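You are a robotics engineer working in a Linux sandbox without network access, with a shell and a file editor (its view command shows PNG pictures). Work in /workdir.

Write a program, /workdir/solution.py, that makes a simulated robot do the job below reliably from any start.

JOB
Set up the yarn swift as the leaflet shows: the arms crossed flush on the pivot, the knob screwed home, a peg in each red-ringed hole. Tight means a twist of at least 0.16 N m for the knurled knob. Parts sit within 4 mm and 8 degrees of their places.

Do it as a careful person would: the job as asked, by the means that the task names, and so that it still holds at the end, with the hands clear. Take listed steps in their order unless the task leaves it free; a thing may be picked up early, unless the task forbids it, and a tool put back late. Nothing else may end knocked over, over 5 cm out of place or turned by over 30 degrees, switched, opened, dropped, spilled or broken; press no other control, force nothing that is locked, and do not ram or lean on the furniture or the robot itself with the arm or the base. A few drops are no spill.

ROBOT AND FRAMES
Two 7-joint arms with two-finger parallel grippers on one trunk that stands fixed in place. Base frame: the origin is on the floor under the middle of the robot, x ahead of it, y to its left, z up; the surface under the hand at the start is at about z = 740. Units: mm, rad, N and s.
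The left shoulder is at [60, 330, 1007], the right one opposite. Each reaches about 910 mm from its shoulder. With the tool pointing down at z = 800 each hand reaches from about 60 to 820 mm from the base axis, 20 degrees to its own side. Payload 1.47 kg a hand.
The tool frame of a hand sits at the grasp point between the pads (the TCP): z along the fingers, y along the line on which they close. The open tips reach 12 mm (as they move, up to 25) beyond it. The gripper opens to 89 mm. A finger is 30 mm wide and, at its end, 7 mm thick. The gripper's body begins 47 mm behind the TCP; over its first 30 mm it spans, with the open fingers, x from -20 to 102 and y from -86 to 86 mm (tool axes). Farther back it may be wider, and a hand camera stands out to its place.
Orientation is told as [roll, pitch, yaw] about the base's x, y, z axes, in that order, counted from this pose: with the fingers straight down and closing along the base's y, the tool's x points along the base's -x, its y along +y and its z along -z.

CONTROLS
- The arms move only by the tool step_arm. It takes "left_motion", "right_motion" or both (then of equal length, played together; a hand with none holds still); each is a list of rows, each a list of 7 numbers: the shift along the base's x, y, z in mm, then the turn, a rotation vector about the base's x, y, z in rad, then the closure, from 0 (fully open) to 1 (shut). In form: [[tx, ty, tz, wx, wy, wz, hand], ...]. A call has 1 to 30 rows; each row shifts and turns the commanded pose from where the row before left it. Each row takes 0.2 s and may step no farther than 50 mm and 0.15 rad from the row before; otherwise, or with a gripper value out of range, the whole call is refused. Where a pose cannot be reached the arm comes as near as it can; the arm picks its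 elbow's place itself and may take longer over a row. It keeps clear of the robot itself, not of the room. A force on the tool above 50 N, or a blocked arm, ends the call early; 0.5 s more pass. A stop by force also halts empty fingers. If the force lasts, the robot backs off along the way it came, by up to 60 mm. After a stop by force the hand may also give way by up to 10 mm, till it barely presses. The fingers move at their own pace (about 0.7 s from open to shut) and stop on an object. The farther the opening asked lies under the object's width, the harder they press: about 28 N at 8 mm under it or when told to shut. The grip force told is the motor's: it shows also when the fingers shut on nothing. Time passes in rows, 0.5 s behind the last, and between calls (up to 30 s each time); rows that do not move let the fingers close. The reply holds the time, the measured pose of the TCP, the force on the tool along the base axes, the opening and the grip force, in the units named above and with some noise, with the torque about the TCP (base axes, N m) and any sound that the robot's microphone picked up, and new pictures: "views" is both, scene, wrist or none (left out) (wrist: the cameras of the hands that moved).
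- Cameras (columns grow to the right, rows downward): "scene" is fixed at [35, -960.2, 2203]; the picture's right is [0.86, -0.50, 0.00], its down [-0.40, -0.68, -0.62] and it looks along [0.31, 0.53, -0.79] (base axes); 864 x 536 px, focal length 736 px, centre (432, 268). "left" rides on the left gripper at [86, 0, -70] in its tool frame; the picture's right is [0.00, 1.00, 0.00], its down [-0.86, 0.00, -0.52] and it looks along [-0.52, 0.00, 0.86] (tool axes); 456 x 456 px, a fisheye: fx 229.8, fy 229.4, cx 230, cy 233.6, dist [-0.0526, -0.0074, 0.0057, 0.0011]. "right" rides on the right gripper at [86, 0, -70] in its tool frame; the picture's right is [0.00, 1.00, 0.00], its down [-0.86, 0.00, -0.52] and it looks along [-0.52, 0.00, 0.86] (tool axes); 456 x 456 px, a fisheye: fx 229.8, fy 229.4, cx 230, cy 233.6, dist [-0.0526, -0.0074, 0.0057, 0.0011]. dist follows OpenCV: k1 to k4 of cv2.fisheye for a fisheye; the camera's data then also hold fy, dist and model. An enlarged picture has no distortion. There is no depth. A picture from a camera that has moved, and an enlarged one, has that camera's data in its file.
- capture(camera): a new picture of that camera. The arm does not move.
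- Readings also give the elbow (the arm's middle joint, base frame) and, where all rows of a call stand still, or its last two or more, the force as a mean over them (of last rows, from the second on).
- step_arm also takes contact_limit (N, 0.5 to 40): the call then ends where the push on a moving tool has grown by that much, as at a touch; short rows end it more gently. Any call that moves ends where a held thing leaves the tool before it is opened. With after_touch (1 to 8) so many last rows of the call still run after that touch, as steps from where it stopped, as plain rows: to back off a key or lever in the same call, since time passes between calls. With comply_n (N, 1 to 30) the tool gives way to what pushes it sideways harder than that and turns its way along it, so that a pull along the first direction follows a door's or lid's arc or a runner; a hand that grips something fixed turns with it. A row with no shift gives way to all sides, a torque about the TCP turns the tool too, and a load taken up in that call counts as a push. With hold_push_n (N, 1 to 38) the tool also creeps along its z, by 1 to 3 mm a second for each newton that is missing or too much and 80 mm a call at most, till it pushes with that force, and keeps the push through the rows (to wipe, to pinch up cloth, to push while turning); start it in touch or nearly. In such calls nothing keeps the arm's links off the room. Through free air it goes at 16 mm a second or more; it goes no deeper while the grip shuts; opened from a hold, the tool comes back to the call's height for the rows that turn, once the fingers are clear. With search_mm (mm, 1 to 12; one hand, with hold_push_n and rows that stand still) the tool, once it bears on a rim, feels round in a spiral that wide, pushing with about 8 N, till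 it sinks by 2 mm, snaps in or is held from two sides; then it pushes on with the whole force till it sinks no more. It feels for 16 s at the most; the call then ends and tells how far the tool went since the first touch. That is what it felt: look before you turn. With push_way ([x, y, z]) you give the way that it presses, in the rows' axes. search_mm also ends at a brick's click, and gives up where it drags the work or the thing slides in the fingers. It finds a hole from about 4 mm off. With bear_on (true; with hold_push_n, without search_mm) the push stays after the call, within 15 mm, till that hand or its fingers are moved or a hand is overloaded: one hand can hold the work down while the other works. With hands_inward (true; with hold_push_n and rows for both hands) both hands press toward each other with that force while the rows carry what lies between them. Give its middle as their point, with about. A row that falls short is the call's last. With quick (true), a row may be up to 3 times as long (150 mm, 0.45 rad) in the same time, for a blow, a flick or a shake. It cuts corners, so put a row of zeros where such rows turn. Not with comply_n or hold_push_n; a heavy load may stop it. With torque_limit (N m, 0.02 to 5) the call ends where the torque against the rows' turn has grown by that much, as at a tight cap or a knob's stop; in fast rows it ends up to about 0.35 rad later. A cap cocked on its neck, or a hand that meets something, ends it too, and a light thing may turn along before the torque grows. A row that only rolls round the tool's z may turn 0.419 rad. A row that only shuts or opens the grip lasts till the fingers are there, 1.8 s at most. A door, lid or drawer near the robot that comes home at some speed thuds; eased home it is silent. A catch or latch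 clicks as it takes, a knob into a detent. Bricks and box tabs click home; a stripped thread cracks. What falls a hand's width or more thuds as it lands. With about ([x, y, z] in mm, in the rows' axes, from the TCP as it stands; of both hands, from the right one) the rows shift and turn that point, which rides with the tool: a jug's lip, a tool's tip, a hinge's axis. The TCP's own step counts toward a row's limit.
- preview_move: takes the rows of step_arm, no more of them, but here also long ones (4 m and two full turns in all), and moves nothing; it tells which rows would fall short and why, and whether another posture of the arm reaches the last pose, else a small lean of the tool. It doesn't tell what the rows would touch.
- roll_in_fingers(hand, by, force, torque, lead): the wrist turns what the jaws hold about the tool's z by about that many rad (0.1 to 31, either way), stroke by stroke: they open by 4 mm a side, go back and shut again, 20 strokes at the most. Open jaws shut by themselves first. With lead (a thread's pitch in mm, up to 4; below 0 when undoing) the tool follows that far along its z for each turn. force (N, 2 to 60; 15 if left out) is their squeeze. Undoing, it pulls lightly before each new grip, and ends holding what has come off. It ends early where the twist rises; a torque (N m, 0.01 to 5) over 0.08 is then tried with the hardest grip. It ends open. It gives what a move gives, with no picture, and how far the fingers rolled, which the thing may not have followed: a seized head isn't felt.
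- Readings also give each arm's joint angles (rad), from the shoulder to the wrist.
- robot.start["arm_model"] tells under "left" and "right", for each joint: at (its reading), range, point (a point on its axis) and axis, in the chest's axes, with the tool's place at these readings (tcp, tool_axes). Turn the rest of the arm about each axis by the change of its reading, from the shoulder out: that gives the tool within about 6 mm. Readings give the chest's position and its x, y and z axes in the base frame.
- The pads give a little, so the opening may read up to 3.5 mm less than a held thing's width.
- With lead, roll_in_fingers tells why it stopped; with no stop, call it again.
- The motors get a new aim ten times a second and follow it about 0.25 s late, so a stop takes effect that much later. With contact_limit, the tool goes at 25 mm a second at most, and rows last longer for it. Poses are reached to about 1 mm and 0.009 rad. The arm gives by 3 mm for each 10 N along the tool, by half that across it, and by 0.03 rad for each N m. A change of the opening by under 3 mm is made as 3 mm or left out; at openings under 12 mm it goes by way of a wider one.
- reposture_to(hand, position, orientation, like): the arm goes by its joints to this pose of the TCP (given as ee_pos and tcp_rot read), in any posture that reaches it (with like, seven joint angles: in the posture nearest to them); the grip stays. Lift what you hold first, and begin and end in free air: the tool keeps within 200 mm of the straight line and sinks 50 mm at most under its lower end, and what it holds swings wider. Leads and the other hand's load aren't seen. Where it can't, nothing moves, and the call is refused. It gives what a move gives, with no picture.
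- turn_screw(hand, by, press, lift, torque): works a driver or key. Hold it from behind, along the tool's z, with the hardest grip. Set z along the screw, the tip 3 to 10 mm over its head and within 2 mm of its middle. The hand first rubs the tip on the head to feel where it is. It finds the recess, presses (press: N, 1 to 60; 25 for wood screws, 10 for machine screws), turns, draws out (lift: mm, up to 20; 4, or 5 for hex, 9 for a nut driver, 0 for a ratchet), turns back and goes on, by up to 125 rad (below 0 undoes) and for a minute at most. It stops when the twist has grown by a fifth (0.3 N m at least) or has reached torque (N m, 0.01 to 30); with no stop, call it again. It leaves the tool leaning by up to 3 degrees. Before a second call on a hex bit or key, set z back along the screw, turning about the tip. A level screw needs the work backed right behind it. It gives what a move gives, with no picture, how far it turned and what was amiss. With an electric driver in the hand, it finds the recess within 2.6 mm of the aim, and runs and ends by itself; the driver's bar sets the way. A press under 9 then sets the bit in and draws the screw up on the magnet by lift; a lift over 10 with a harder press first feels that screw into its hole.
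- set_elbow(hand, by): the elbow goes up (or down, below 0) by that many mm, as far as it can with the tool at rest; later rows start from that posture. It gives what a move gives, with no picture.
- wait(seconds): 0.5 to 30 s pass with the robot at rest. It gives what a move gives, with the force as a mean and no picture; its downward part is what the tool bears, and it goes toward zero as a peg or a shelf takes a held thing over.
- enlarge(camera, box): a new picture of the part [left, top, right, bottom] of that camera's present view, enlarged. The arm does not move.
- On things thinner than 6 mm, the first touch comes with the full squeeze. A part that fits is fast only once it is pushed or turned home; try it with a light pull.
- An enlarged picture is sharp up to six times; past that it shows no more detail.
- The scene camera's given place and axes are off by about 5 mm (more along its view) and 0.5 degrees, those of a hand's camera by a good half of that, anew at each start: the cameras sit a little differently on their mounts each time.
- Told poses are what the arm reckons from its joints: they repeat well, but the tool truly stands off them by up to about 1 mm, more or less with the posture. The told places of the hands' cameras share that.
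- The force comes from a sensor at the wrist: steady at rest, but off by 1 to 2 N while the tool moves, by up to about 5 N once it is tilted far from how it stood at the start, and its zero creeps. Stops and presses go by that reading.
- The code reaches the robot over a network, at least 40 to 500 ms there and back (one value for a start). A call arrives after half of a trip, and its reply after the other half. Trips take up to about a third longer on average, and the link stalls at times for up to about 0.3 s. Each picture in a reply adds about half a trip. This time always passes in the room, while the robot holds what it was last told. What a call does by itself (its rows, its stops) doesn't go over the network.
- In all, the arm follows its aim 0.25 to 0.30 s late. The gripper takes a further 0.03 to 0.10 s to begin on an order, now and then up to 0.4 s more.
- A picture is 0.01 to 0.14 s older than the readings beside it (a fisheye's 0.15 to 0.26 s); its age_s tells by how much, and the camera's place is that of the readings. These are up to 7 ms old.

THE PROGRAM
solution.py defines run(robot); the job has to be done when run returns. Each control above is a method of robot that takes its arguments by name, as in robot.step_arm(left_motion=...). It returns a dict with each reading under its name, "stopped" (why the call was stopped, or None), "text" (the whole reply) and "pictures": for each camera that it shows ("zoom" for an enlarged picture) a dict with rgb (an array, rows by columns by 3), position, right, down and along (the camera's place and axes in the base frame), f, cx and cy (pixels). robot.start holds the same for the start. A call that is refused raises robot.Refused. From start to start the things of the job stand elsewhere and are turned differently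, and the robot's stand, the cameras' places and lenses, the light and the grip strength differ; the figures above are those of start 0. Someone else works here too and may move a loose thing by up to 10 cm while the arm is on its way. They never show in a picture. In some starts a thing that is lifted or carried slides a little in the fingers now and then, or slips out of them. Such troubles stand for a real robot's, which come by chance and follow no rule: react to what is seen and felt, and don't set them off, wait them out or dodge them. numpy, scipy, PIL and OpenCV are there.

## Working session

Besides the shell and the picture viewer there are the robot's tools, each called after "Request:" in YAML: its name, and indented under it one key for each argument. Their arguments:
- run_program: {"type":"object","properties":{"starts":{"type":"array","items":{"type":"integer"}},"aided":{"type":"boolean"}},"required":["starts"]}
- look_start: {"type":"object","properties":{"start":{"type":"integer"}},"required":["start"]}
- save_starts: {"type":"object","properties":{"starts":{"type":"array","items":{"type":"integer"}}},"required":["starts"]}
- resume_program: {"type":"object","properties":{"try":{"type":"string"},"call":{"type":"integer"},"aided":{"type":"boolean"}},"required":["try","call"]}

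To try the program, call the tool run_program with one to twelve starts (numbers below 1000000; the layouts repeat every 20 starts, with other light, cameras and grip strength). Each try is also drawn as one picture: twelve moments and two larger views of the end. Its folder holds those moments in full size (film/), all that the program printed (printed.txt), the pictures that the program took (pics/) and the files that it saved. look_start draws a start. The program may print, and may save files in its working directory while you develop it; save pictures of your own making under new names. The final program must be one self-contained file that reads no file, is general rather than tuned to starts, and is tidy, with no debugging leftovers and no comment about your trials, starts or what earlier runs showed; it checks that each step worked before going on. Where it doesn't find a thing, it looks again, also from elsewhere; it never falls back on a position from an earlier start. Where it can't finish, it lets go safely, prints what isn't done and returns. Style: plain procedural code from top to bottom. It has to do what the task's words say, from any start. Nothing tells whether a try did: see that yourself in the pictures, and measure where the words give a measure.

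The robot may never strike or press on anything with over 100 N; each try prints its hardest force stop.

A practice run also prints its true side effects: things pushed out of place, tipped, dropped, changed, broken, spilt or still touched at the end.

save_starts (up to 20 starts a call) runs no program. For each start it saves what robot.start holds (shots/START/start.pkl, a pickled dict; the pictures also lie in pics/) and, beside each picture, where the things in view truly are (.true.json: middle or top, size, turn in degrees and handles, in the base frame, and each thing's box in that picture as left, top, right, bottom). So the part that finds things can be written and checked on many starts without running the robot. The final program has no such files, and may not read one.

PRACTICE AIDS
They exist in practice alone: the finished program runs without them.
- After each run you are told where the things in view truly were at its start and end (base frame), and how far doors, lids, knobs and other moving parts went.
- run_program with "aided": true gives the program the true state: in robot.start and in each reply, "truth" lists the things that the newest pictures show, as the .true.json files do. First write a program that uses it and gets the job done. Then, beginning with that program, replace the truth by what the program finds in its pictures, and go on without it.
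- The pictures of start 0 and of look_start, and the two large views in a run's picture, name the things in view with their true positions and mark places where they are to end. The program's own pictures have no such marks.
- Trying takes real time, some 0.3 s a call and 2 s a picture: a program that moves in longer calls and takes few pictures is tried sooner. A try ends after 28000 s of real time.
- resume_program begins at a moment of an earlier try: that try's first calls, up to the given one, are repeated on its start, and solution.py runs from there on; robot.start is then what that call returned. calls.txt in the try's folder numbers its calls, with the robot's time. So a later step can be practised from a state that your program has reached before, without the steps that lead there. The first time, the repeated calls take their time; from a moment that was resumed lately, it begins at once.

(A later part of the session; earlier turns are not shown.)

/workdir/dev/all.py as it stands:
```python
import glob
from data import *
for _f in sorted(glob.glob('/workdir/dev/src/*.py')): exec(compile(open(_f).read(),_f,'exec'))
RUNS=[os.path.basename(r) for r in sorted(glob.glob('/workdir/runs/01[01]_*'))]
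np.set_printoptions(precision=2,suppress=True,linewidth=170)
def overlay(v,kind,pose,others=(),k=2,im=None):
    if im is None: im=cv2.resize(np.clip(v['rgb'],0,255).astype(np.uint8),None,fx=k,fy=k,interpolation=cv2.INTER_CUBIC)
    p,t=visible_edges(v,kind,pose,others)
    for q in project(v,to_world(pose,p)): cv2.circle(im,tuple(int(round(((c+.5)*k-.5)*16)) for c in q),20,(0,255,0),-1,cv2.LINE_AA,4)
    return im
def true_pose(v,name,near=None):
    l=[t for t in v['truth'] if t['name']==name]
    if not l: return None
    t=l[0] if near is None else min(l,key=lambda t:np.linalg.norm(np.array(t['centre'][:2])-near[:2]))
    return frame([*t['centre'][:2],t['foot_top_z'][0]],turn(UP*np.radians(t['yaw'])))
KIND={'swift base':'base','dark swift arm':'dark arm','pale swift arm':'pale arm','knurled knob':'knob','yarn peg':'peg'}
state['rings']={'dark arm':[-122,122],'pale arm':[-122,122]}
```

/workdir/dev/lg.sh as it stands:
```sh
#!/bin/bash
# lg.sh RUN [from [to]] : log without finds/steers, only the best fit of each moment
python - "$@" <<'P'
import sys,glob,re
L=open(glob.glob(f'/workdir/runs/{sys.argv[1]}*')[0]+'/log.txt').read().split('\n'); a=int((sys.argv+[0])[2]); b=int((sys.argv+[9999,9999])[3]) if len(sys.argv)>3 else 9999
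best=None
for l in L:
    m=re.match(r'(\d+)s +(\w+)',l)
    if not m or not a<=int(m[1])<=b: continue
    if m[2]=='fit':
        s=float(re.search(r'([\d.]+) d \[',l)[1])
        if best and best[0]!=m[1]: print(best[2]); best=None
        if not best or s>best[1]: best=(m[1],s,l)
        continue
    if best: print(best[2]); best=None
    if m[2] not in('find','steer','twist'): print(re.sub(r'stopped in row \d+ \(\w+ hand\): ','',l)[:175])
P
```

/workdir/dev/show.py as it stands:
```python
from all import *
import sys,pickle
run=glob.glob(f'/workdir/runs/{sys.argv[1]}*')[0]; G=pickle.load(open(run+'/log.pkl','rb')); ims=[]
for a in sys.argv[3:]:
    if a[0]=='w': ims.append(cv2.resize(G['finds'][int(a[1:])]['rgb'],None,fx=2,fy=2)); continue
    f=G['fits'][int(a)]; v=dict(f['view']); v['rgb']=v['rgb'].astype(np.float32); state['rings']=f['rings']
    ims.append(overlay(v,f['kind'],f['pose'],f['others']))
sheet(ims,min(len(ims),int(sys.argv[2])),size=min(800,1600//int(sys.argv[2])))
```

```bash
cd /workdir/dev; grep -n "DROPPED" ../runs/033_start1005/log.txt; awk '/DROPPED/{f=1} f' ../runs/033_start1005/log.txt | grep -v "fit\|steer" | cut -c1-200 | head -50; cat ../runs/033_start1005/printed.txt
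```

```text
52:193s DROPPED ('knob', 1, 'look') [620.6, 94.8, 885.4]
193s DROPPED ('knob', 1, 'look') [620.6, 94.8, 885.4]
196s TROUBLE in sight_seat the knob slipped out of the fingers [620.6, 94.8, 885.4]
237s  find cross 0 views to 23 [(0.83, 638, 88)]
237s  find peg 7 views to 23 [(0.99, 464, -206), (0.99, 518, -200)]
237s  find peg 7 views to 23 [(0.99, 518, -200), (0.99, 569, -194)]
237s  find peg 7 views to 23 [(0.99, 569, -194), (0.98, 620, -188)]
237s  find peg 7 views to 23 [(0.98, 620, -188), (0.45, 722, 160)]
237s  find knob 0 views to 23 [(0.54, 455, -278), (0.53, 821, 118)]
237s  find knob 15 views to 23 [(0.58, 815, 115), (0.49, 455, -278)]
237s  find knob 72 views to 23 [(0.62, 743, -17), (0.53, 791, 109)]
275s  find cross 0 views to 33 [(0.83, 638, 88)]
275s  find peg 7 views to 33 [(0.99, 518, -200), (0.99, 467, -206)]
275s  find peg 7 views to 33 [(0.99, 467, -206), (0.99, 569, -194)]
275s  find peg 7 views to 33 [(0.99, 569, -194), (0.99, 620, -188)]
275s  find peg 7 views to 33 [(0.99, 620, -188), (0.35, 722, 160)]
275s  find knob 0 views to 33 [(0.52, 779, -569), (0.51, 821, 118)]
275s  find knob 15 views to 33 [(0.58, 815, 115), (0.47, 779, -569)]
275s  find knob 72 views to 33 [(0.53, 743, -17), (0.45, 791, 109)]
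312s  find cross 0 views to 43 [(0.83, 638, 88)]
312s  find peg 7 views to 43 [(0.99, 467, -206), (0.99, 518, -200)]
312s  find peg 7 views to 43 [(0.99, 518, -200), (0.99, 569, -194)]
312s  find peg 7 views to 43 [(0.99, 569, -194), (0.99, 620, -188)]
312s  find peg 7 views to 43 [(0.99, 620, -188), (0.35, 722, 160)]
312s  find knob 0 views to 43 [(0.52, 779, -569), (0.51, 821, 118)]
312s  find knob 15 views to 43 [(0.58, 815, 115), (0.47, 779, -569)]
312s  find knob 72 views to 43 [(0.53, 743, -17), (0.45, 791, 109)]
312s  find cross 0 views to 43 [(0.83, 638, 88)]
312s  find leaflet 0 views to 43 [(0.65, 743, 748), (0.42, 800, 91)]
312s survey 33 [638.0, 88.0] [('peg', False, 467, -206, 747), ('peg', False, 518, -200, 747), ('peg', False, 569, -194, 747), ('peg', False, 620, -188, 747)]
312s TROUBLE in mount no loose knob was found [332.1, -144.0, 1059.7]
369s  find cross 0 views to 56 [(0.81, 635, 88)]
369s  find peg 7 views to 56 [(1.0, 467, -206), (1.0, 518, -200)]
369s  find peg 7 views to 56 [(1.0, 518, -200), (0.99, 569, -194)]
369s  find peg 7 views to 56 [(0.99, 569, -194), (0.99, 620, -188)]
369s  find peg 7 views to 56 [(0.99, 620, -188), (0.32, 845, 73)]
369s  find knob 0 views to 56 [(0.5, 785, -572), (0.45, 668, 64)]
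369s  find knob 15 views to 56 [(0.59, 815, 115), (0.48, 779, -572)]
369s  find knob 72 views to 56 [(0.45, 527, 199), (0.42, 821, 73)]
407s  find cross 0 views to 66 [(0.81, 635, 88)]
407s  find peg 7 views to 66 [(1.0, 467, -206), (1.0, 518, -200)]
407s  find peg 7 views to 66 [(1.0, 518, -200), (0.99, 569, -194)]
407s  find peg 7 views to 66 [(0.99, 569, -194), (0.99, 620, -188)]
407s  find peg 7 views to 66 [(0.99, 620, -188), (0.26, 545, 1)]
407s  find knob 0 views to 66 [(0.51, 782, -572), (0.44, 665, 58)]
407s  find knob 15 views to 66 [(0.57, 815, 115), (0.46, 782, -572)]
407s  find knob 72 views to 66 [(0.44, 524, 196), (0.36, 614, 97)]
447s  find cross 0 views to 76 [(0.81, 635, 88)]
447s  find peg 7 views to 76 [(1.0, 467, -206), (1.0, 518, -200)]
447s  find peg 7 views to 76 [(1.0, 518, -200), (0.99, 569, -194)]
447s  find peg 7 views to 76 [(0.99, 569, -194), (0.99, 620, -188)]
Trouble: the knob slipped out of the fingers.
Trouble: no loose knob was found.
Trouble: no loose knob was found.
Trouble: no loose knob was found.
Trouble: no loose knob was found.
Trouble: no loose knob was found.
Giving up: still in trouble after 6 attempts.
Not done: 4 peg not in place, 1 knob not in place, the knob not tightened.
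```

```bash
cd /workdir/dev; python show.py 033_start1005 2 w10 w11 w12 0; cp m.png m1.png;  python show.py 033_start1004 2 w10 w11 w12 16
```

```text
(no output)
```

View /workdir/dev/m1.png

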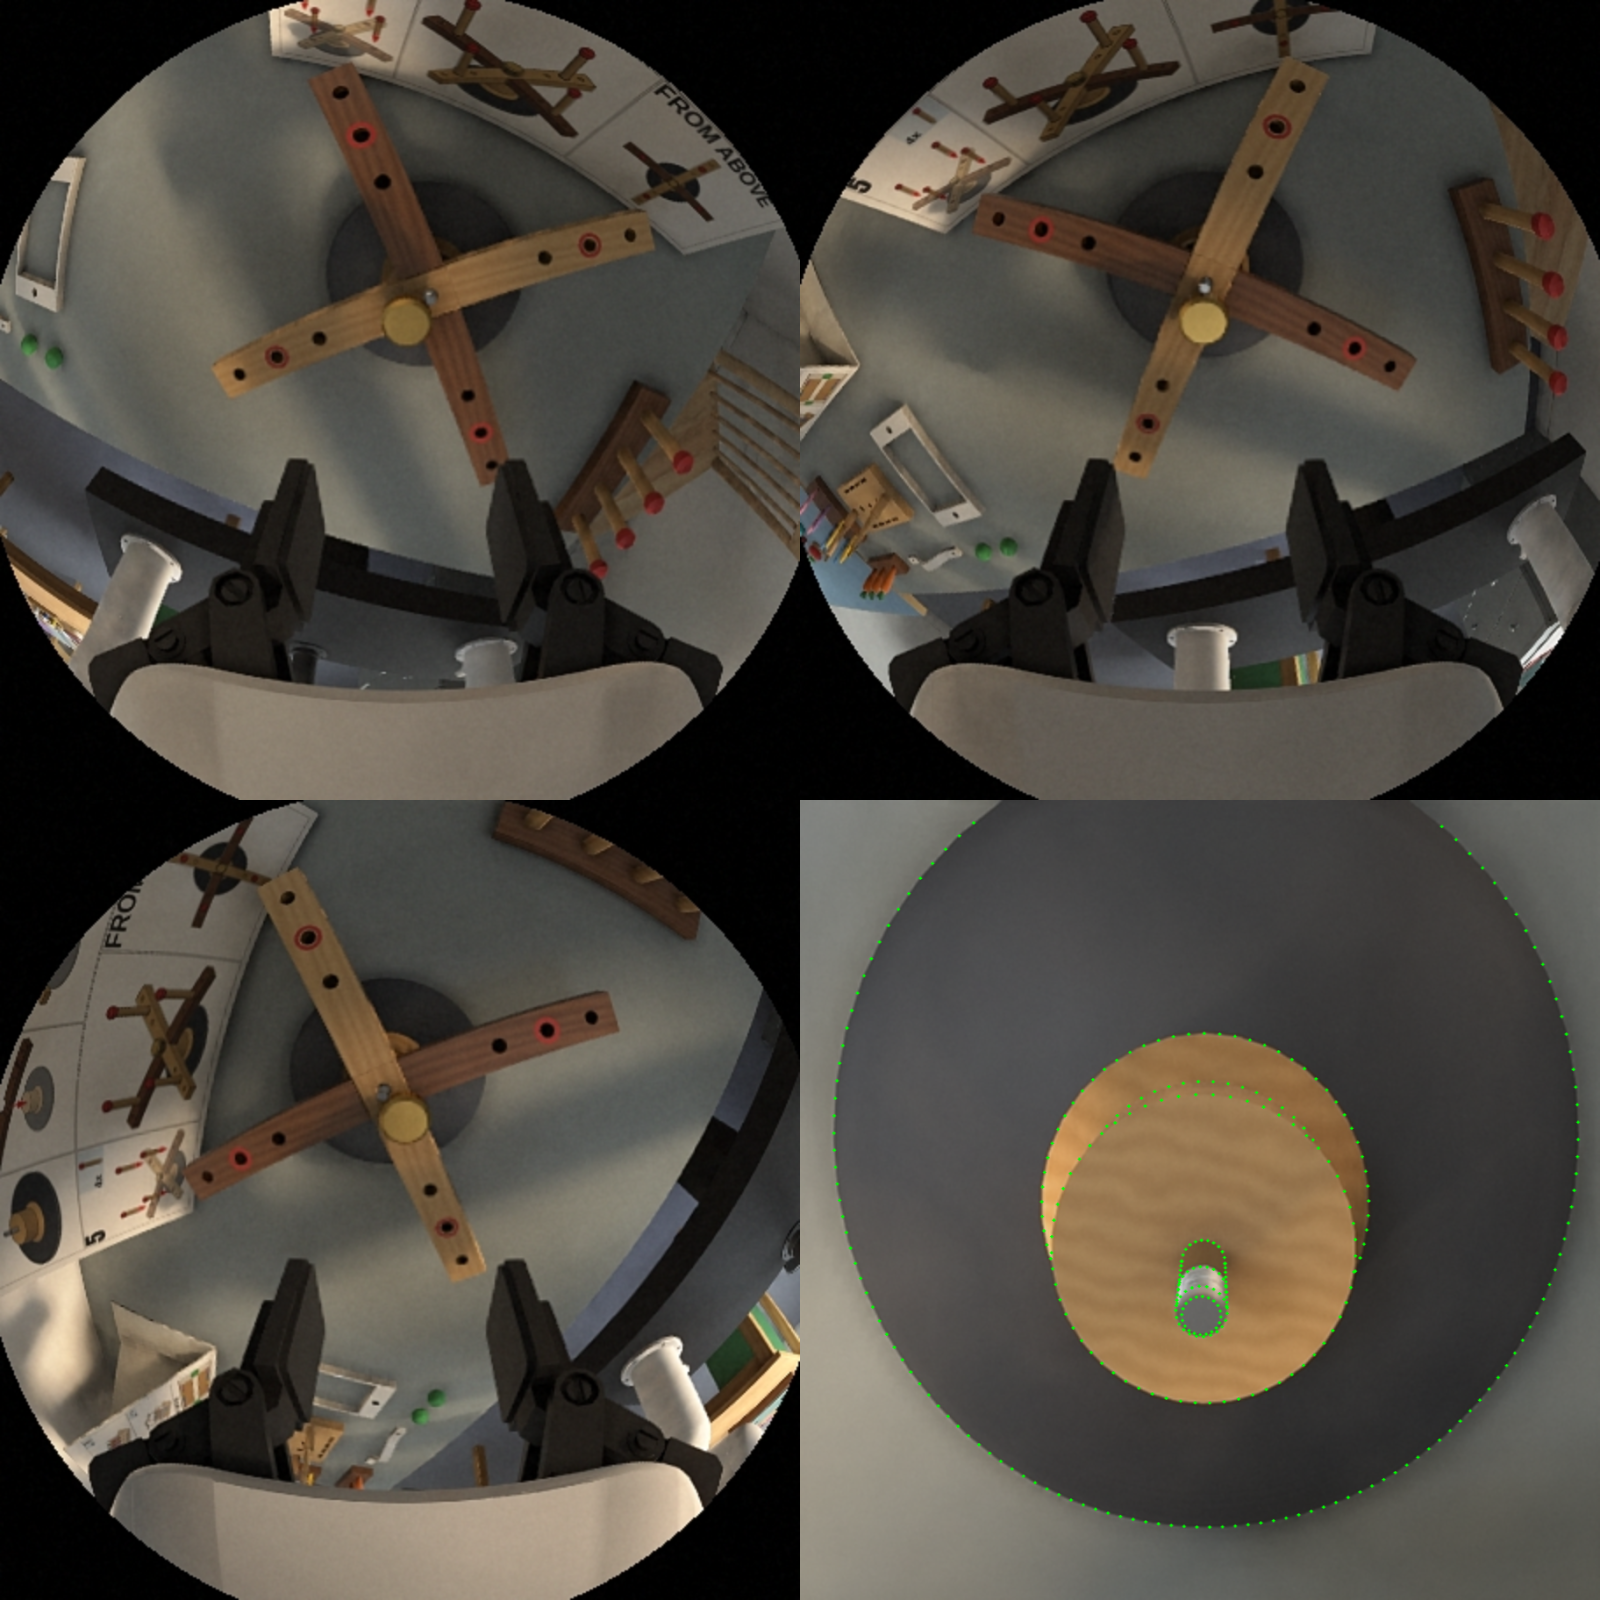

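View /workdir/dev/m.png

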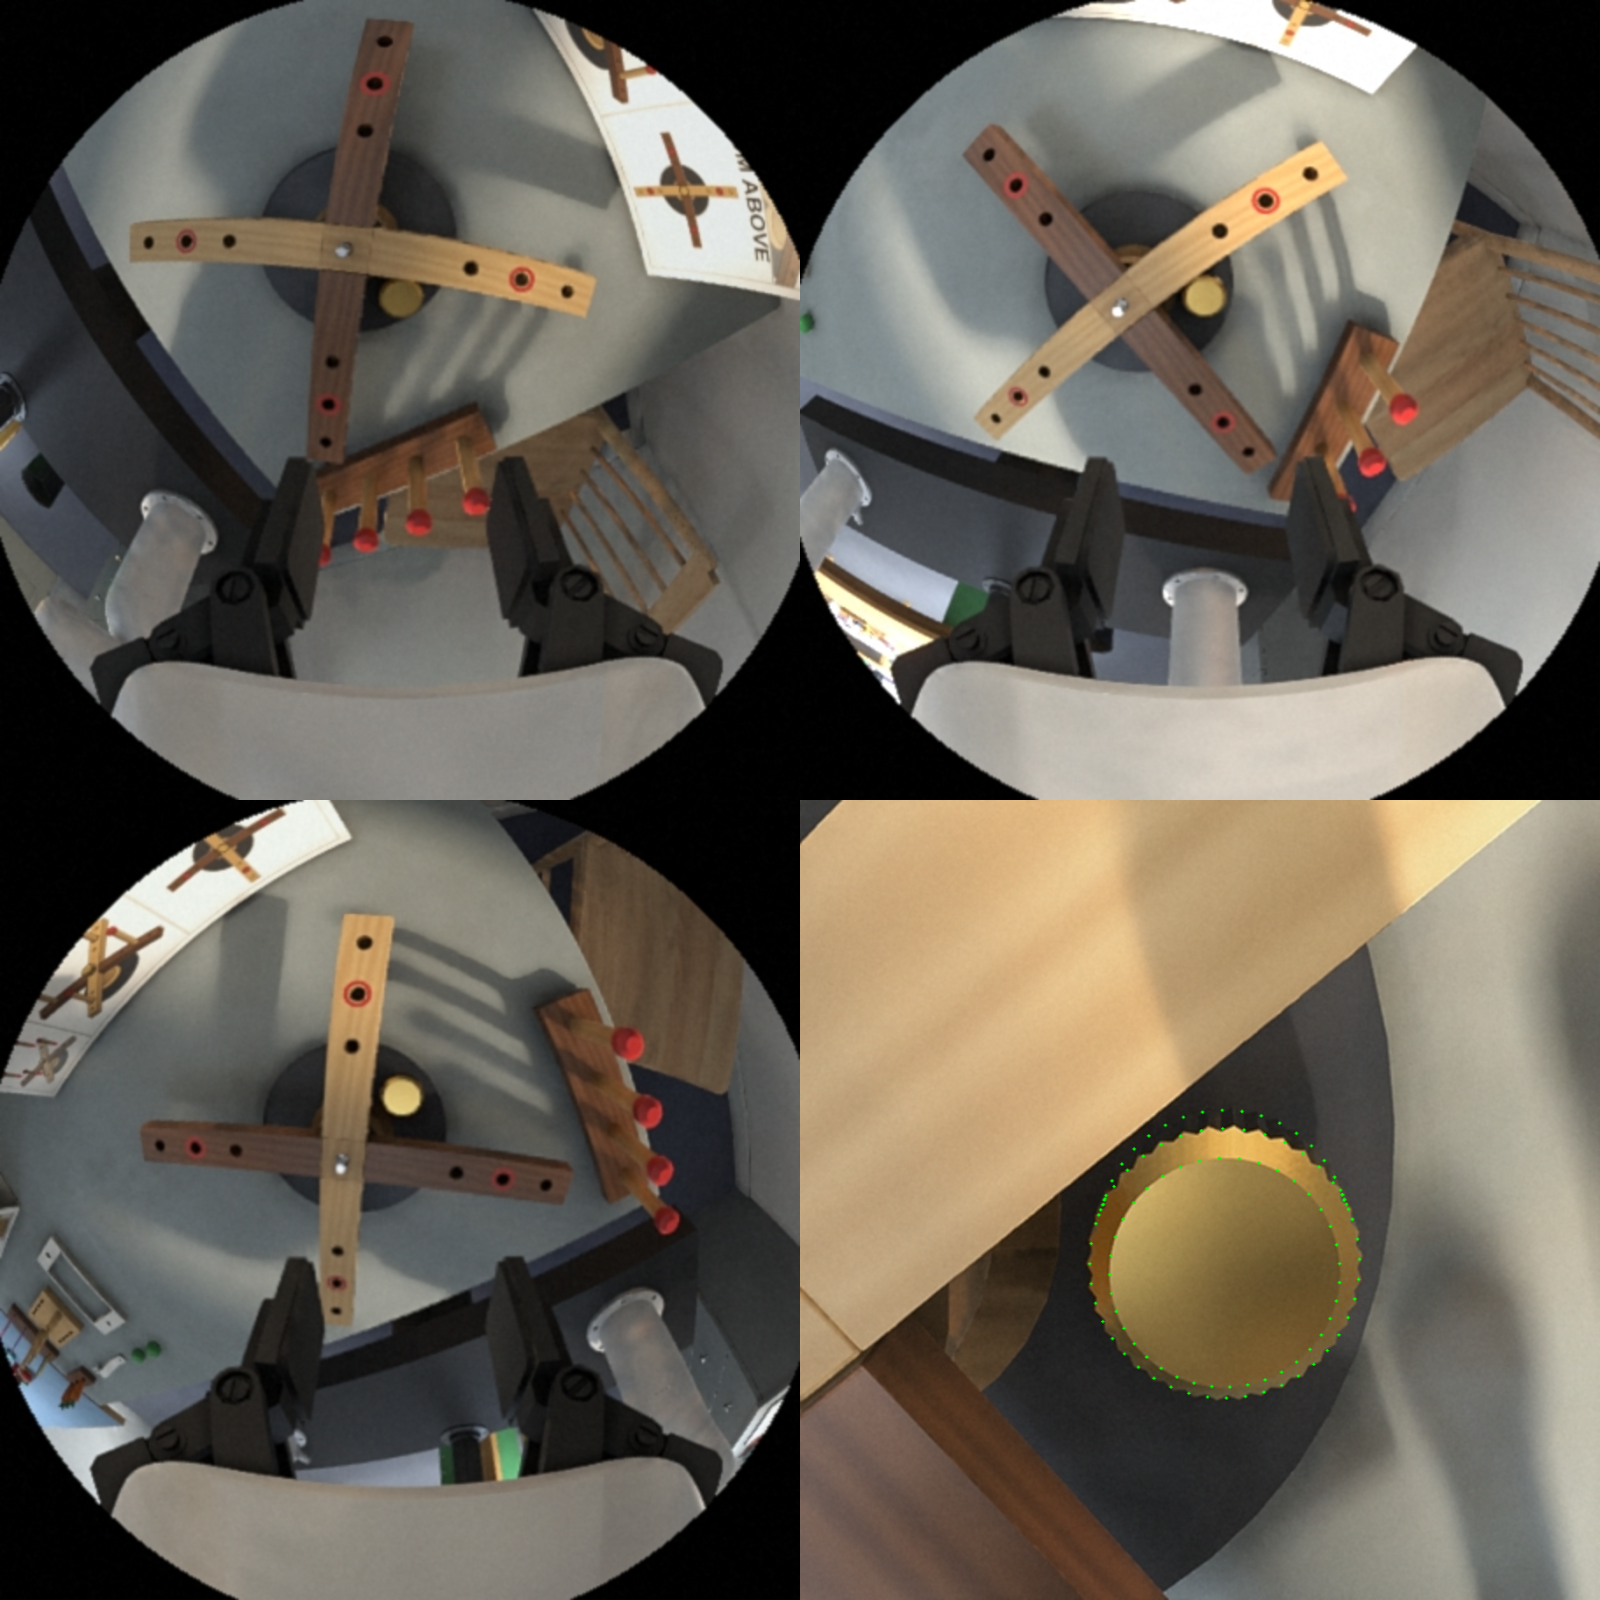

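```bash
cd /workdir/runs; for r in 017* 019* 024* 025* 026* 027* 033*; do grep -H "left the tool\|DROPPED\|slipped" $r/log.txt 2>/dev/null | grep -v "stop " | sed 's/.log.txt//' | cut -c1-130; done; grep -h "held.*0\.[6-9]" 019*/log.txt 027*/log.txt 033*/log.txt | awk '{print}' | python -c "
import sys,re,numpy as np
for l in sys.stdin:
    m=re.search(r'fit \d+ (.*) held ([\d.]+) d (\[.*?\]) (\[.*?\])',l)
    d=np.array(eval(m[3]));a=np.array(eval(m[4]))
    if np.linalg.norm(d)>3 or np.linalg.norm(a)>3.5: print(l.strip()[:110])
" | head -30
```

```text
019_start25:116s TROUBLE in go the dark arm slipped out of the fingers [563.6, 102.1, 863.0]
019_start30:216s TROUBLE in go the pale arm slipped out of the fingers [528.8, 323.4, 847.7]
019_start38:147s TROUBLE in go the pale arm slipped out of the fingers [602.7, 232.6, 814.2]
019_start38:481s TROUBLE in go the peg slipped out of the fingers [601.0, -294.3, 895.0]
027_start55:114s TROUBLE in go the dark arm slipped out of the fingers [572.9, 138.8, 811.3]
027_start58:119s TROUBLE in go the dark arm slipped out of the fingers [577.0, 131.8, 815.1]
027_start59:106s TROUBLE in go the dark arm slipped out of the fingers [589.0, 133.7, 803.5]
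033_start1004:173s DROPPED ('knob', 1, '7') [487.3, -207.7, 857.9]
033_start1004:175s TROUBLE in sight_seat the knob slipped out of the fingers [487.3, -207.7, 857.9]
033_start1005:193s DROPPED ('knob', 1, 'look') [620.6, 94.8, 885.4]
033_start1005:196s TROUBLE in sight_seat the knob slipped out of the fingers [620.6, 94.8, 885.4]
033_start1013:138s TROUBLE in go the pale arm slipped out of the fingers [540.0, 187.0, 852.7]
033_start1013:474s DROPPED ('peg', 2, 'look') [653.3, 73.2, 938.1]
033_start1013:476s TROUBLE in sight_seat the peg slipped out of the fingers [653.3, 73.2, 938.2]
033_start1016:463s DROPPED ('peg', 1, '6') [638.2, -140.7, 929.7]
033_start1017:143s TROUBLE in go the pale arm slipped out of the fingers [424.3, 53.0, 839.1]
033_start1017:213s TROUBLE in go the pale arm slipped out of the fingers [412.6, -34.2, 847.8]
033_start1035:95s DROPPED ('dark arm', 1, 'look') [484.0, 2.5, 862.6]
033_start1035:97s TROUBLE in sight_seat the dark arm slipped out of the fingers [484.0, 2.5, 862.6]
033_start1054:140s DROPPED ('pale arm', 1, '6') [599.9, 1.0, 856.8]
033_start1054:142s TROUBLE in sight_seat the pale arm slipped out of the fingers [599.9, 1.0, 856.8]
033_start1054:422s TROUBLE in go the knob slipped out of the fingers [786.4, -301.4, 831.7]
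033_start1057:96s DROPPED ('dark arm', 1, '6') [465.0, -53.1, 843.0]
033_start1057:98s TROUBLE in sight_seat the dark arm slipped out of the fingers [464.9, -53.1, 843.0]
033_start1058:193s DROPPED ('knob', 1, 'side') [499.2, -288.0, 820.8]
033_start1058:195s TROUBLE in sight_seat the knob slipped out of the fingers [499.2, -288.0, 820.8]
033_start1063:122s DROPPED ('dark arm', 1, 'side') [428.9, 244.7, 831.6]
033_start1063:124s TROUBLE in sight_seat the dark arm slipped out of the fingers [428.9, 244.7, 831.5]
033_start1065:410s DROPPED ('peg', 4, '8') [560.4, -32.6, 927.1]
033_start1065:412s TROUBLE in sight_seat the peg slipped out of the fingers [560.4, -32.6, 927.1]
033_start1085:135s DROPPED ('pale arm', 1, 'side') [547.5, 391.3, 830.9]
033_start1085:137s TROUBLE in sight_seat the pale arm slipped out of the fingers [547.5, 391.3, 830.9]
190s  fit 27 dark arm held 0.65 d [0.04, -0.0, 1.7] [-1.13, 9.21, -0.07] at [595.2, 130.28, 837.22]
190s  fit 28 dark arm held 0.65 d [-0.47, -0.01, 1.69] [-1.1, -7.93, -0.24] at [595.2, 130.29, 837.24]
190s  fit 30 dark arm held 0.28 d [18.64, 1.11, -1.67] [-0.13, 6.46, 0.97] at [606.18, 144.3, 860.04]
190s  fit 31 dark arm held 0.54 d [3.06, -0.42, 1.26] [0.03, 13.1, -0.84] at [598.09, 132.18, 841.12]
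190s  fit 34 dark arm held 0.65 d [-2.79, 0.38, -0.19] [-1.38, 4.72, 0.71] at [595.22, 130.27, 837.24]
193s  fit 38 dark arm held 0.63 d [-0.55, 0.1, 0.75] [-0.05, 8.55, -0.15] at [594.87, 130.15, 836.88]
193s  fit 39 dark arm held 0.64 d [-0.45, 0.09, 1.68] [-0.71, -7.95, -0.24] at [595.22, 130.29, 837.44]
193s  fit 42 dark arm held 0.53 d [2.99, -0.4, 1.32] [0.16, 13.33, -0.81] at [598.06, 132.06, 841.18]
193s  fit 43 dark arm held 0.35 d [-7.35, 1.23, 13.73] [-0.83, 6.3, -0.84] at [587.91, 123.86, 835.45]
193s  fit 44 dark arm held 0.25 d [3.69, 0.07, 8.33] [-0.75, -8.54, -0.21] at [596.58, 131.63, 827.85]
193s  fit 45 dark arm held 0.63 d [-3.2, 0.47, -1.22] [-0.19, 3.85, 0.61] at [594.86, 130.18, 836.9]
195s  fit 49 dark arm held 0.63 d [0.09, 0.03, 1.71] [-0.84, 9.22, -0.09] at [595.15, 131.72, 837.62]
195s  fit 50 dark arm held 0.63 d [-0.42, 0.01, 1.69] [-0.92, -7.94, -0.21] at [595.17, 131.69, 837.63]
195s  fit 53 dark arm held 0.52 d [2.88, -0.48, 1.33] [-0.14, 13.49, -0.72] at [597.92, 133.37, 841.22]
195s  fit 54 dark arm held 0.38 d [-6.65, 0.81, 17.66] [0.05, 9.37, -0.53] at [588.12, 125.56, 837.39]
195s  fit 55 dark arm held 0.26 d [3.96, 0.13, 9.14] [-0.0, -6.22, -0.68] at [596.32, 132.67, 827.15]
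195s  fit 56 dark arm held 0.63 d [-2.55, 0.46, -0.24] [-0.98, 4.33, 0.61] at [595.18, 131.69, 837.63]
198s  fit 60 dark arm held 0.63 d [-0.23, 0.12, 1.23] [0.12, 8.92, -0.16] at [594.6, 132.08, 861.81]
198s  fit 61 dark arm held 0.64 d [-0.46, 0.12, 1.61] [-0.41, -7.95, -0.21] at [594.79, 132.1, 862.06]
198s  fit 64 dark arm held 0.64 d [-0.84, 0.03, 0.39] [-0.68, 16.85, -0.05] at [594.47, 131.65, 861.25]
291s  fit 88 dark arm held 0.65 d [0.16, 0.31, 1.38] [-0.71, 8.78, -0.12] at [595.02, 133.88, 837.49]
291s  fit 89 dark arm held 0.65 d [-0.25, 0.3, 1.41] [-0.66, -8.37, -0.22] at [595.02, 133.89, 837.51]
293s  fit 99 dark arm held 0.63 d [-0.48, 0.43, 0.42] [0.73, 8.06, -0.21] at [594.43, 134.1, 836.85]
293s  fit 100 dark arm held 0.63 d [-0.64, 0.43, 0.16] [0.49, -9.17, -0.13] at [594.42, 134.02, 836.8]
293s  fit 104 dark arm held 0.38 d [-6.86, 0.27, 5.78] [-0.46, 4.39, -0.84] at [587.54, 125.96, 828.83]
293s  fit 105 dark arm held 0.23 d [4.3, 0.53, 8.93] [0.74, -6.1, -0.71] at [596.02, 135.15, 826.48]
296s  fit 110 dark arm held 0.64 d [0.25, 0.34, 1.59] [-0.57, 8.88, -0.14] at [595.15, 133.4, 837.34]
296s  fit 111 dark arm held 0.64 d [-0.23, 0.36, 1.56] [-0.27, -8.32, -0.19] at [595.11, 133.44, 837.31]
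296s  fit 113 dark arm held 0.45 d [7.16, 0.83, -0.05] [-0.23, 19.6, -1.03] at [600.34, 138.42, 846.04]
296s  fit 114 dark arm held 0.58 d [2.67, -0.27, 1.68] [-0.87, 14.35, -0.45] at [597.58, 134.49, 840.43]Traceback (most recent call last):
  File "<string>", line 6, in <module>
    if np.linalg.norm(d)>3 or np.linalg.norm(a)>3.5: print(l.strip()[:110])
                                                     ~~~~~^^^^^^^^^^^^^^^^^
BrokenPipeError: [Errno 32] Broken pipe
```

```bash
cd /workdir/dev; ./lg.sh 033_start1058 130 | cut -c1-150 | grep -v " stop \|lower\|grip" | head -70
```

```text
132s  fit 9 dark arm  0.9 d [0.34, -0.17, -0.05] [-0.17, 0.26, 0.09] at [721.58, -114.61, 789.95]
132s sits dark arm True
137s  fit 10 pale arm  0.89 d [-3.57, -1.61, -1.17] [-0.01, -0.03, -1.2] at [650.02, 244.47, 738.83]
147s pick True pale arm right lean (0.6, 0) w 31.8 F 28.4 twist -0.65
152s  fit 11 pale arm held 0.88 d [-0.27, 0.72, -0.6] [-0.07, -0.86, -0.04] at [768.14, -68.28, 836.72]
173s  fit 13 pale arm  0.91 d [1.05, -0.4, -0.34] [0.22, -0.05, 0.22] at [721.84, -114.06, 789.66]
173s sits pale arm True
180s  fit 14 knob  0.74 d [-4.27, 1.55, 0.27] [0.17, -0.05, 0.0] at [495.74, -291.41, 740.27]
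188s pick True knob right lean (-0.3, 0) w 33.9 F 28.1 twist 1.07
193s DROPPED ('knob', 1, 'side') [499.2, -288.0, 820.8]
195s TROUBLE in sight_seat the knob slipped out of the fingers [499.2, -288.0, 820.8]
240s survey 13 [716.0, -113.0] [('peg', False, 596, -365, 747), ('peg', False, 542, -362, 747), ('peg', False, 647, -365, 747), ('peg', False, 491, -3
252s  fit 16 knob  0.88 d [-0.38, 0.47, -0.18] [-0.13, 0.18, 0.0] at [508.57, -253.57, 739.82]
252s examined knob True [508.57, -253.57, 739.82] up [-0.0, -0.0, 1.0]
256s  fit 31 knob  0.0 d [0.0, 0.0, 0.0] [0.0, 0.0, 0.0] at [508.57, -253.57, 739.82]
256s TROUBLE in pick_up the knob is not where it was seen [508.9, -257.1, 823.5]
297s survey 13 [719.0, -116.0] [('peg', False, 545, -362, 747), ('peg', False, 596, -365, 747), ('peg', False, 647, -365, 747), ('peg', False, 491, -3
309s  fit 33 knob  0.87 d [-1.35, 2.73, 0.41] [-0.34, 0.0, 0.0] at [519.65, -167.36, 740.41]
309s examined knob True [519.65, -167.36, 740.41] up [-0.0, -0.01, 1.0]
314s  fit 48 knob  0.75 d [0.42, -0.11, 0.1] [0.11, 0.04, -0.0] at [520.06, -167.44, 740.51]
323s pick True knob right lean (0.2, 0) w 33.9 F 28.0 twist 2.11
328s  fit 50 knob held 0.74 d [-0.09, -0.84, 0.4] [0.15, 0.49, 0.0] at [697.95, -121.26, 857.38]
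339s  fit 54 knob  0.71 d [-0.46, 0.66, 1.08] [-0.42, -0.27, 0.0] at [721.4, -114.49, 817.08]
339s sits knob True
341s  fit 57 knob  0.72 d [0.05, 0.02, 0.06] [0.04, -0.08, -0.0] at [721.65, -114.19, 816.97]
478s  fit 58 knob  0.73 d [-0.11, 0.81, 1.06] [0.18, 0.01, -0.0] at [721.38, -114.07, 809.56]
478s sits knob True
492s  fit 60 peg  0.81 d [0.1, -2.08, -0.15] [-0.01, -0.18, 0.0] at [491.35, -364.09, 746.85]
501s pick True peg right lean (0.6, 0) w 21.7 F 27.9 twist 1.18
507s  fit 62 dark arm  0.94 d [-2.71, 0.28, -0.61] [-0.04, -0.01, -0.87] at [721.68, -115.05, 789.36]
519s  fit 63 peg  0.8 d [-0.15, 0.72, -0.8] [-0.22, 0.29, -0.0] at [807.34, -28.94, 794.2]
519s sits peg True
523s  fit 65 peg  0.83 d [0.04, 1.44, -0.6] [-0.09, -0.1, 0.0] at [647.18, -363.68, 746.41]
532s pick True peg right lean (0, 0) w 21.7 F 28.2 twist 0.06
536s  fit 67 pale arm  0.94 d [-0.23, -0.57, -0.21] [-0.34, 0.04, 0.13] at [722.55, -114.56, 789.88]
548s  fit 68 peg  0.82 d [-0.03, 0.46, -0.67] [0.07, 0.12, -0.0] at [636.11, -28.8, 794.33]
548s sits peg True
552s  fit 69 peg  0.65 d [-1.55, -1.9, 0.16] [0.14, 0.01, 0.0] at [543.44, -363.71, 747.16]
552s TROUBLE in pick_up the peg is not where it was seen [552.9, -362.6, 909.9]
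592s survey 13 [719.0, -116.0] [('peg', False, 596, -365, 747), ('peg', False, 545, -362, 747)]
610s  fit 71 peg  0.64 d [-1.64, -1.82, 0.12] [0.16, 0.06, 0.0] at [543.28, -363.59, 747.12]
610s TROUBLE in pick_up the peg is not where it was seen [552.0, -363.3, 909.5]
651s survey 13 [716.0, -116.0] [('peg', False, 596, -365, 747), ('peg', True, 702, -138, 815)]
666s  fit 79 peg  0.46 d [-7.44, 0.13, 3.86] [0.52, -2.59, -0.0] at [709.86, -141.53, 790.58]
669s  fit 83 peg  0.46 d [-13.72, -4.57, -7.1] [-2.52, 4.08, -0.0] at [711.64, -140.04, 795.76]
673s  fit 91 peg  0.47 d [-11.29, -0.61, -8.74] [0.24, -5.81, 0.0] at [706.11, -134.53, 796.27]
673s examined peg False [701.64, -138.47, 815.4] up [1.0, 0.0, 0.04]
677s  fit 94 peg  0.88 d [-0.99, 1.5, -0.16] [-0.14, 0.2, 0.0] at [594.73, -363.7, 746.84]
687s pick True peg right lean (0.4, 0) w 21.7 F 27.6 twist -1.7
691s  fit 96 pale arm  0.93 d [-3.93, -2.95, -0.54] [-0.01, 0.24, -0.92] at [722.3, -115.28, 788.95]
710s  fit 97 peg  0.87 d [1.53, 0.21, -0.74] [-0.07, 0.27, 0.0] at [807.7, -201.07, 794.26]
710s sits peg True
710s TROUBLE in mount no loose peg was found [802.9, -203.9, 956.1]
828s survey 33 [722.0, -113.0] []
828s TROUBLE in mount no loose peg was found [332.4, -143.4, 1060.0]
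962s survey 33 [719.0, -113.0] []
962s TROUBLE in mount no loose peg was found [332.5, -143.8, 1060.4]
1093s survey 33 [719.0, -113.0] []
1093s TROUBLE in mount no loose peg was found [332.6, -143.7, 1060.8]
1230s survey 33 [719.0, -113.0] []
1230s TROUBLE in mount no loose peg was found [331.7, -144.2, 1060.1]
1367s survey 33 [719.0, -113.0] []
1367s TROUBLE in mount no loose peg was found [332.8, -143.7, 1060.6]
```

```bash
cd /workdir/dev; python show.py 033_start1058 3 69 65 94; ./lg.sh 033_start1057 90 300 | cut -c1-150 | grep -v " stop \|lower\|grip" | head -50
```

```text
92s pick True dark arm left lean (0, 0) w 32.0 F 23.1 twist 0.61
96s DROPPED ('dark arm', 1, '6') [465.0, -53.1, 843.0]
98s TROUBLE in sight_seat the dark arm slipped out of the fingers [464.9, -53.1, 843.0]
139s survey 13 [467.0, -200.0] [('dark arm', True, 506, -65, 740), ('pale arm', True, 485, 175, 740), ('peg', False, 506, -332, 747), ('peg', False, 4
139s cross 127.5
153s  fit 7 dark arm  0.89 d [1.33, 2.34, -0.53] [0.3, -0.48, -0.63] at [503.79, -66.8, 739.47]
153s examined dark arm True [503.76, -66.81, 739.42] up [0.01, 0.01, 1.0]
165s  fit 44 dark arm  0.9 d [-0.44, -1.29, 0.77] [0.19, -0.02, 0.44] at [504.6, -65.81, 740.18]
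174s pick True dark arm left lean (0, 0) w 32.0 F 22.7 twist 0.4
176s  fit 45 dark arm held 0.92 d [0.35, -0.61, -0.3] [-0.08, -0.41, 0.25] at [518.82, -160.63, 835.63]
191s  fit 47 dark arm  0.85 d [-0.33, -0.48, -0.23] [-0.18, -0.31, 0.17] at [461.52, -202.55, 789.77]
191s sits dark arm True
195s  fit 48 pale arm  0.91 d [0.12, 3.1, -0.16] [-0.13, -0.34, -0.87] at [485.22, 178.06, 739.84]
195s examined pale arm True [485.37, 177.72, 740.15] up [0.01, -0.02, 1.0]
207s  fit 85 pale arm  0.91 d [0.17, -0.7, -0.78] [-0.01, 0.06, -0.19] at [485.52, 176.99, 739.39]
217s pick True pale arm right lean (0, 0) w 32.0 F 23.0 twist -0.95
221s  fit 87 dark arm  0.94 d [-0.5, 0.72, 0.47] [-0.65, 0.54, -0.0] at [460.94, -203.55, 790.47]
238s  wiggle True at [-0.07, 0.09, -0.61] F [-2.9, -1.2, 1.2]
242s  fit 88 pale arm  0.94 d [0.29, -0.62, -0.13] [0.0, -0.15, -0.03] at [461.02, -203.29, 789.87]
242s sits pale arm True
245s  fit 89 knob  0.82 d [1.93, -3.21, -0.1] [-0.19, 0.42, 0.0] at [588.82, -152.26, 739.9]
245s examined knob True [588.82, -152.26, 739.9] up [-0.01, -0.0, 1.0]
251s  fit 104 knob  0.8 d [-0.14, -0.68, 0.26] [0.0, -0.02, 0.0] at [588.68, -152.93, 740.16]
260s pick True knob right lean (0.8, 0) w 34.0 F 23.1 twist 2.06
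263s  fit 105 knob held 0.82 d [-1.35, -0.83, 0.51] [0.12, 0.2, -0.0] at [452.21, -222.04, 857.84]
276s  fit 108 knob held 0.81 d [-0.0, 0.0, -0.08] [0.07, -0.3, 0.0] at [458.69, -225.37, 858.68]
290s  fit 111 knob held 0.81 d [-0.03, 0.01, 0.03] [0.05, -0.07, 0.0] at [458.59, -226.52, 857.84]
```

View /workdir/dev/m.png

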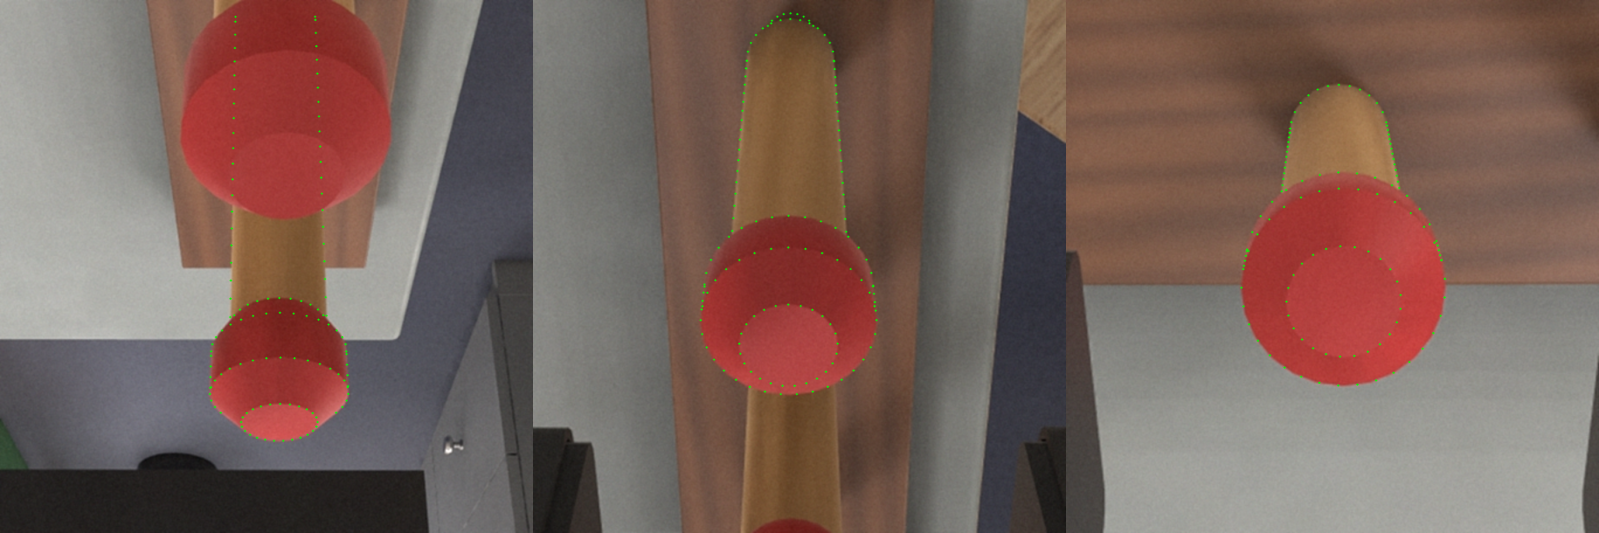

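```bash
cd /workdir/dev; ./lg.sh 033_start1057 260 900 | cut -c1-170 | grep -v " stop \|lower\|grip\|sits" | head -50; grep -n "fit 10[5-9] \|fit 11[0-9] " ../runs/033_start1057/log.txt | cut -c1-140
```

```text
260s pick True knob right lean (0.8, 0) w 34.0 F 23.1 twist 2.06
263s  fit 105 knob held 0.82 d [-1.35, -0.83, 0.51] [0.12, 0.2, -0.0] at [452.21, -222.04, 857.84]
276s  fit 108 knob held 0.81 d [-0.0, 0.0, -0.08] [0.07, -0.3, 0.0] at [458.69, -225.37, 858.68]
290s  fit 111 knob held 0.81 d [-0.03, 0.01, 0.03] [0.05, -0.07, 0.0] at [458.59, -226.52, 857.84]
303s  fit 114 knob held 0.81 d [-0.04, 0.01, 0.02] [0.05, -0.0, 0.0] at [457.43, -225.32, 857.78]
316s  fit 117 knob held 0.81 d [-0.02, 0.01, -0.01] [0.04, -0.08, -0.0] at [459.6, -226.16, 858.29]
329s  fit 120 knob held 0.81 d [-0.04, 0.02, 0.03] [0.06, 0.06, -0.0] at [458.87, -226.1, 858.34]
338s TROUBLE in sight_seat the knob and its place could not be made out [466.7, -205.5, 1010.4]
338s  fit 123 knob held 0.82 d [0.02, 0.06, 0.12] [0.04, -0.21, -0.0] at [454.85, -198.63, 982.89]
396s survey 13 [467.0, -206.0] [('peg', False, 404, -338, 747), ('peg', False, 455, -335, 747), ('peg', False, 509, -332, 747), ('peg', False, 350, -338, 747), ('knob', T
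407s  fit 124 knob  0.82 d [-0.42, -1.13, 0.74] [-0.33, 0.37, -0.0] at [529.49, -72.22, 740.74]
407s examined knob True [529.49, -72.22, 740.74] up [-0.01, -0.01, 1.0]
412s  fit 139 knob  0.71 d [-0.16, -0.07, 0.48] [0.06, 0.01, 0.0] at [529.32, -72.27, 741.22]
421s pick True knob right lean (0, 0) w 33.6 F 22.6 twist 1.59
425s  fit 141 knob held 0.81 d [-0.41, -0.37, -0.03] [0.23, -0.27, -0.0] at [446.88, -213.8, 858.52]
442s  fit 144 knob  0.72 d [-0.56, -0.27, 1.25] [0.09, 0.05, -0.0] at [460.19, -203.5, 817.25]
443s  fit 146 knob  0.73 d [0.86, 0.0, 4.77] [0.02, 0.0, 0.0] at [460.51, -203.2, 817.27]
574s  fit 148 knob  0.75 d [-0.41, 0.33, 0.6] [0.07, -0.11, -0.0] at [459.6, -203.71, 809.1]
587s  fit 150 peg  0.83 d [-1.25, -0.07, 0.22] [-0.12, 0.3, 0.0] at [507.33, -332.23, 747.22]
594s pick True peg right lean (0, 0) w 21.6 F 23.7 twist 0.0
598s  fit 152 pale arm  0.91 d [1.5, 0.33, 0.24] [-0.26, -0.69, -0.65] at [460.61, -203.37, 791.71]
615s  fit 153 peg  0.93 d [-0.57, 0.44, 0.05] [-0.11, -0.21, 0.0] at [556.92, -129.03, 795.05]
618s  fit 154 peg  0.85 d [0.94, 0.46, 0.28] [-0.02, 0.32, 0.0] at [455.49, -334.57, 747.28]
627s pick True peg right lean (0, 0) w 21.6 F 22.9 twist 0.01
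631s  fit 156 dark arm  0.87 d [0.2, -0.19, 0.08] [-0.51, 0.09, -0.34] at [459.58, -203.65, 790.26]
647s  fit 157 peg  0.92 d [-0.13, 0.06, 0.2] [0.26, -0.03, -0.0] at [385.68, -106.78, 795.2]
650s  fit 158 peg  0.86 d [0.03, 0.4, 0.39] [-0.12, 0.32, 0.0] at [403.59, -337.77, 747.39]
658s pick True peg right lean (0, 0) w 21.6 F 22.6 twist 0.02
660s  fit 160 dark arm  0.85 d [-0.08, -0.53, 0.24] [-0.04, -0.21, -0.28] at [460.89, -202.77, 790.69]
671s  fit 161 peg  0.91 d [0.34, -3.11, 0.08] [0.2, 0.03, -0.0] at [536.43, -297.99, 795.08]
674s  fit 162 peg  0.89 d [2.04, -2.24, 0.0] [-0.05, 0.41, 0.0] at [351.47, -340.31, 747.01]
681s pick True peg right lean (0, 0) w 21.6 F 23.1 twist 0.03
684s  fit 164 pale arm  0.9 d [0.76, 2.12, 0.32] [-0.1, -0.65, 1.09] at [459.88, -203.02, 788.94]
697s  fit 165 peg  0.92 d [-1.02, 0.54, 0.34] [-0.32, -0.09, -0.0] at [364.21, -278.18, 795.34]
706s  fit 167 peg  0.18 d [-1.0, -0.47, 2.18] [0.45, -1.01, -0.0] at [556.71, -119.43, 798.16]
711s  fit 168 peg  0.26 d [-3.21, 1.41, -2.42] [2.47, -1.54, -0.0] at [561.91, -124.75, 792.69]
715s  fit 171 peg  0.2 d [-4.96, 2.57, 2.96] [0.37, -0.85, -0.0] at [557.7, -113.06, 796.43]
715s TROUBLE in mount no loose peg was found [520.4, -109.1, 1005.7]
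754s survey 13 [464.0, -200.0] [('peg', True, 557, -137, 795)]
763s  fit 175 peg  0.93 d [-1.46, 0.75, 0.65] [6.2, -0.42, 0.0] at [556.12, -127.61, 796.12]
763s examined peg True [556.12, -127.61, 796.12] up [0.01, 0.11, 0.99]
765s  fit 178 peg  0.94 d [-0.11, 0.03, 0.2] [-0.03, -0.03, 0.0] at [556.05, -127.65, 796.31]
776s pick True peg right lean (0, 0) w 21.6 F 23.4 twist -0.06
779s  fit 180 pale arm  0.91 d [5.2, -4.09, -0.16] [-0.31, -0.42, 2.03] at [459.84, -203.2, 790.73]
791s  fit 181 peg  0.93 d [-0.77, 0.46, 0.22] [-0.09, -0.22, 0.0] at [555.98, -127.94, 795.22]
161:263s  fit 105 knob held 0.82 d [-1.35, -0.83, 0.51] [0.12, 0.2, -0.0] at [452.21, -222.04, 857.84]
162:263s  fit 106 base  0.0 d [0.0, 0.0, 0.0] [0.0, 0.0, 0.0] at [461.67, -203.57, 740.0]
163:263s  fit 107 base  0.0 d [0.0, 0.0, 0.0] [0.0, 0.0, 0.0] at [461.67, -203.57, 740.0]
165:276s  fit 108 knob held 0.81 d [-0.0, 0.0, -0.08] [0.07, -0.3, 0.0] at [458.69, -225.37, 858.68]
166:276s  fit 109 base  0.0 d [0.0, 0.0, 0.0] [0.0, 0.0, 0.0] at [467.67, -206.57, 740.0]
167:276s  fit 110 base  0.0 d [0.0, 0.0, 0.0] [0.0, 0.0, 0.0] at [467.67, -206.57, 740.0]
169:290s  fit 111 knob held 0.81 d [-0.03, 0.01, 0.03] [0.05, -0.07, 0.0] at [458.59, -226.52, 857.84]
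170:290s  fit 112 base  0.0 d [5.59, 5.47, 0.75] [0.24, -0.79, -0.0] at [459.39, -204.84, 740.76]
171:290s  fit 113 base  0.0 d [0.0, 0.0, -0.0] [0.0, 0.0, 0.0] at [459.39, -204.84, 740.76]
173:303s  fit 114 knob held 0.81 d [-0.04, 0.01, 0.02] [0.05, -0.0, 0.0] at [457.43, -225.32, 857.78]
174:303s  fit 115 base  0.0 d [6.94, 6.0, 1.11] [-0.26, -0.13, 0.0] at [458.85, -204.27, 741.11]
175:303s  fit 116 base  0.0 d [-0.0, -0.0, 0.0] [0.0, 0.0, 0.0] at [458.85, -204.27, 741.11]
177:316s  fit 117 knob held 0.81 d [-0.02, 0.01, -0.01] [0.04, -0.08, -0.0] at [459.6, -226.16, 858.29]
178:316s  fit 118 base  0.0 d [0.0, 0.0, 0.0] [0.0, 0.0, 0.0] at [467.67, -206.57, 740.0]
179:316s  fit 119 base  0.0 d [0.0, 0.0, 0.0] [0.0, 0.0, 0.0] at [467.67, -206.57, 740.0]
```

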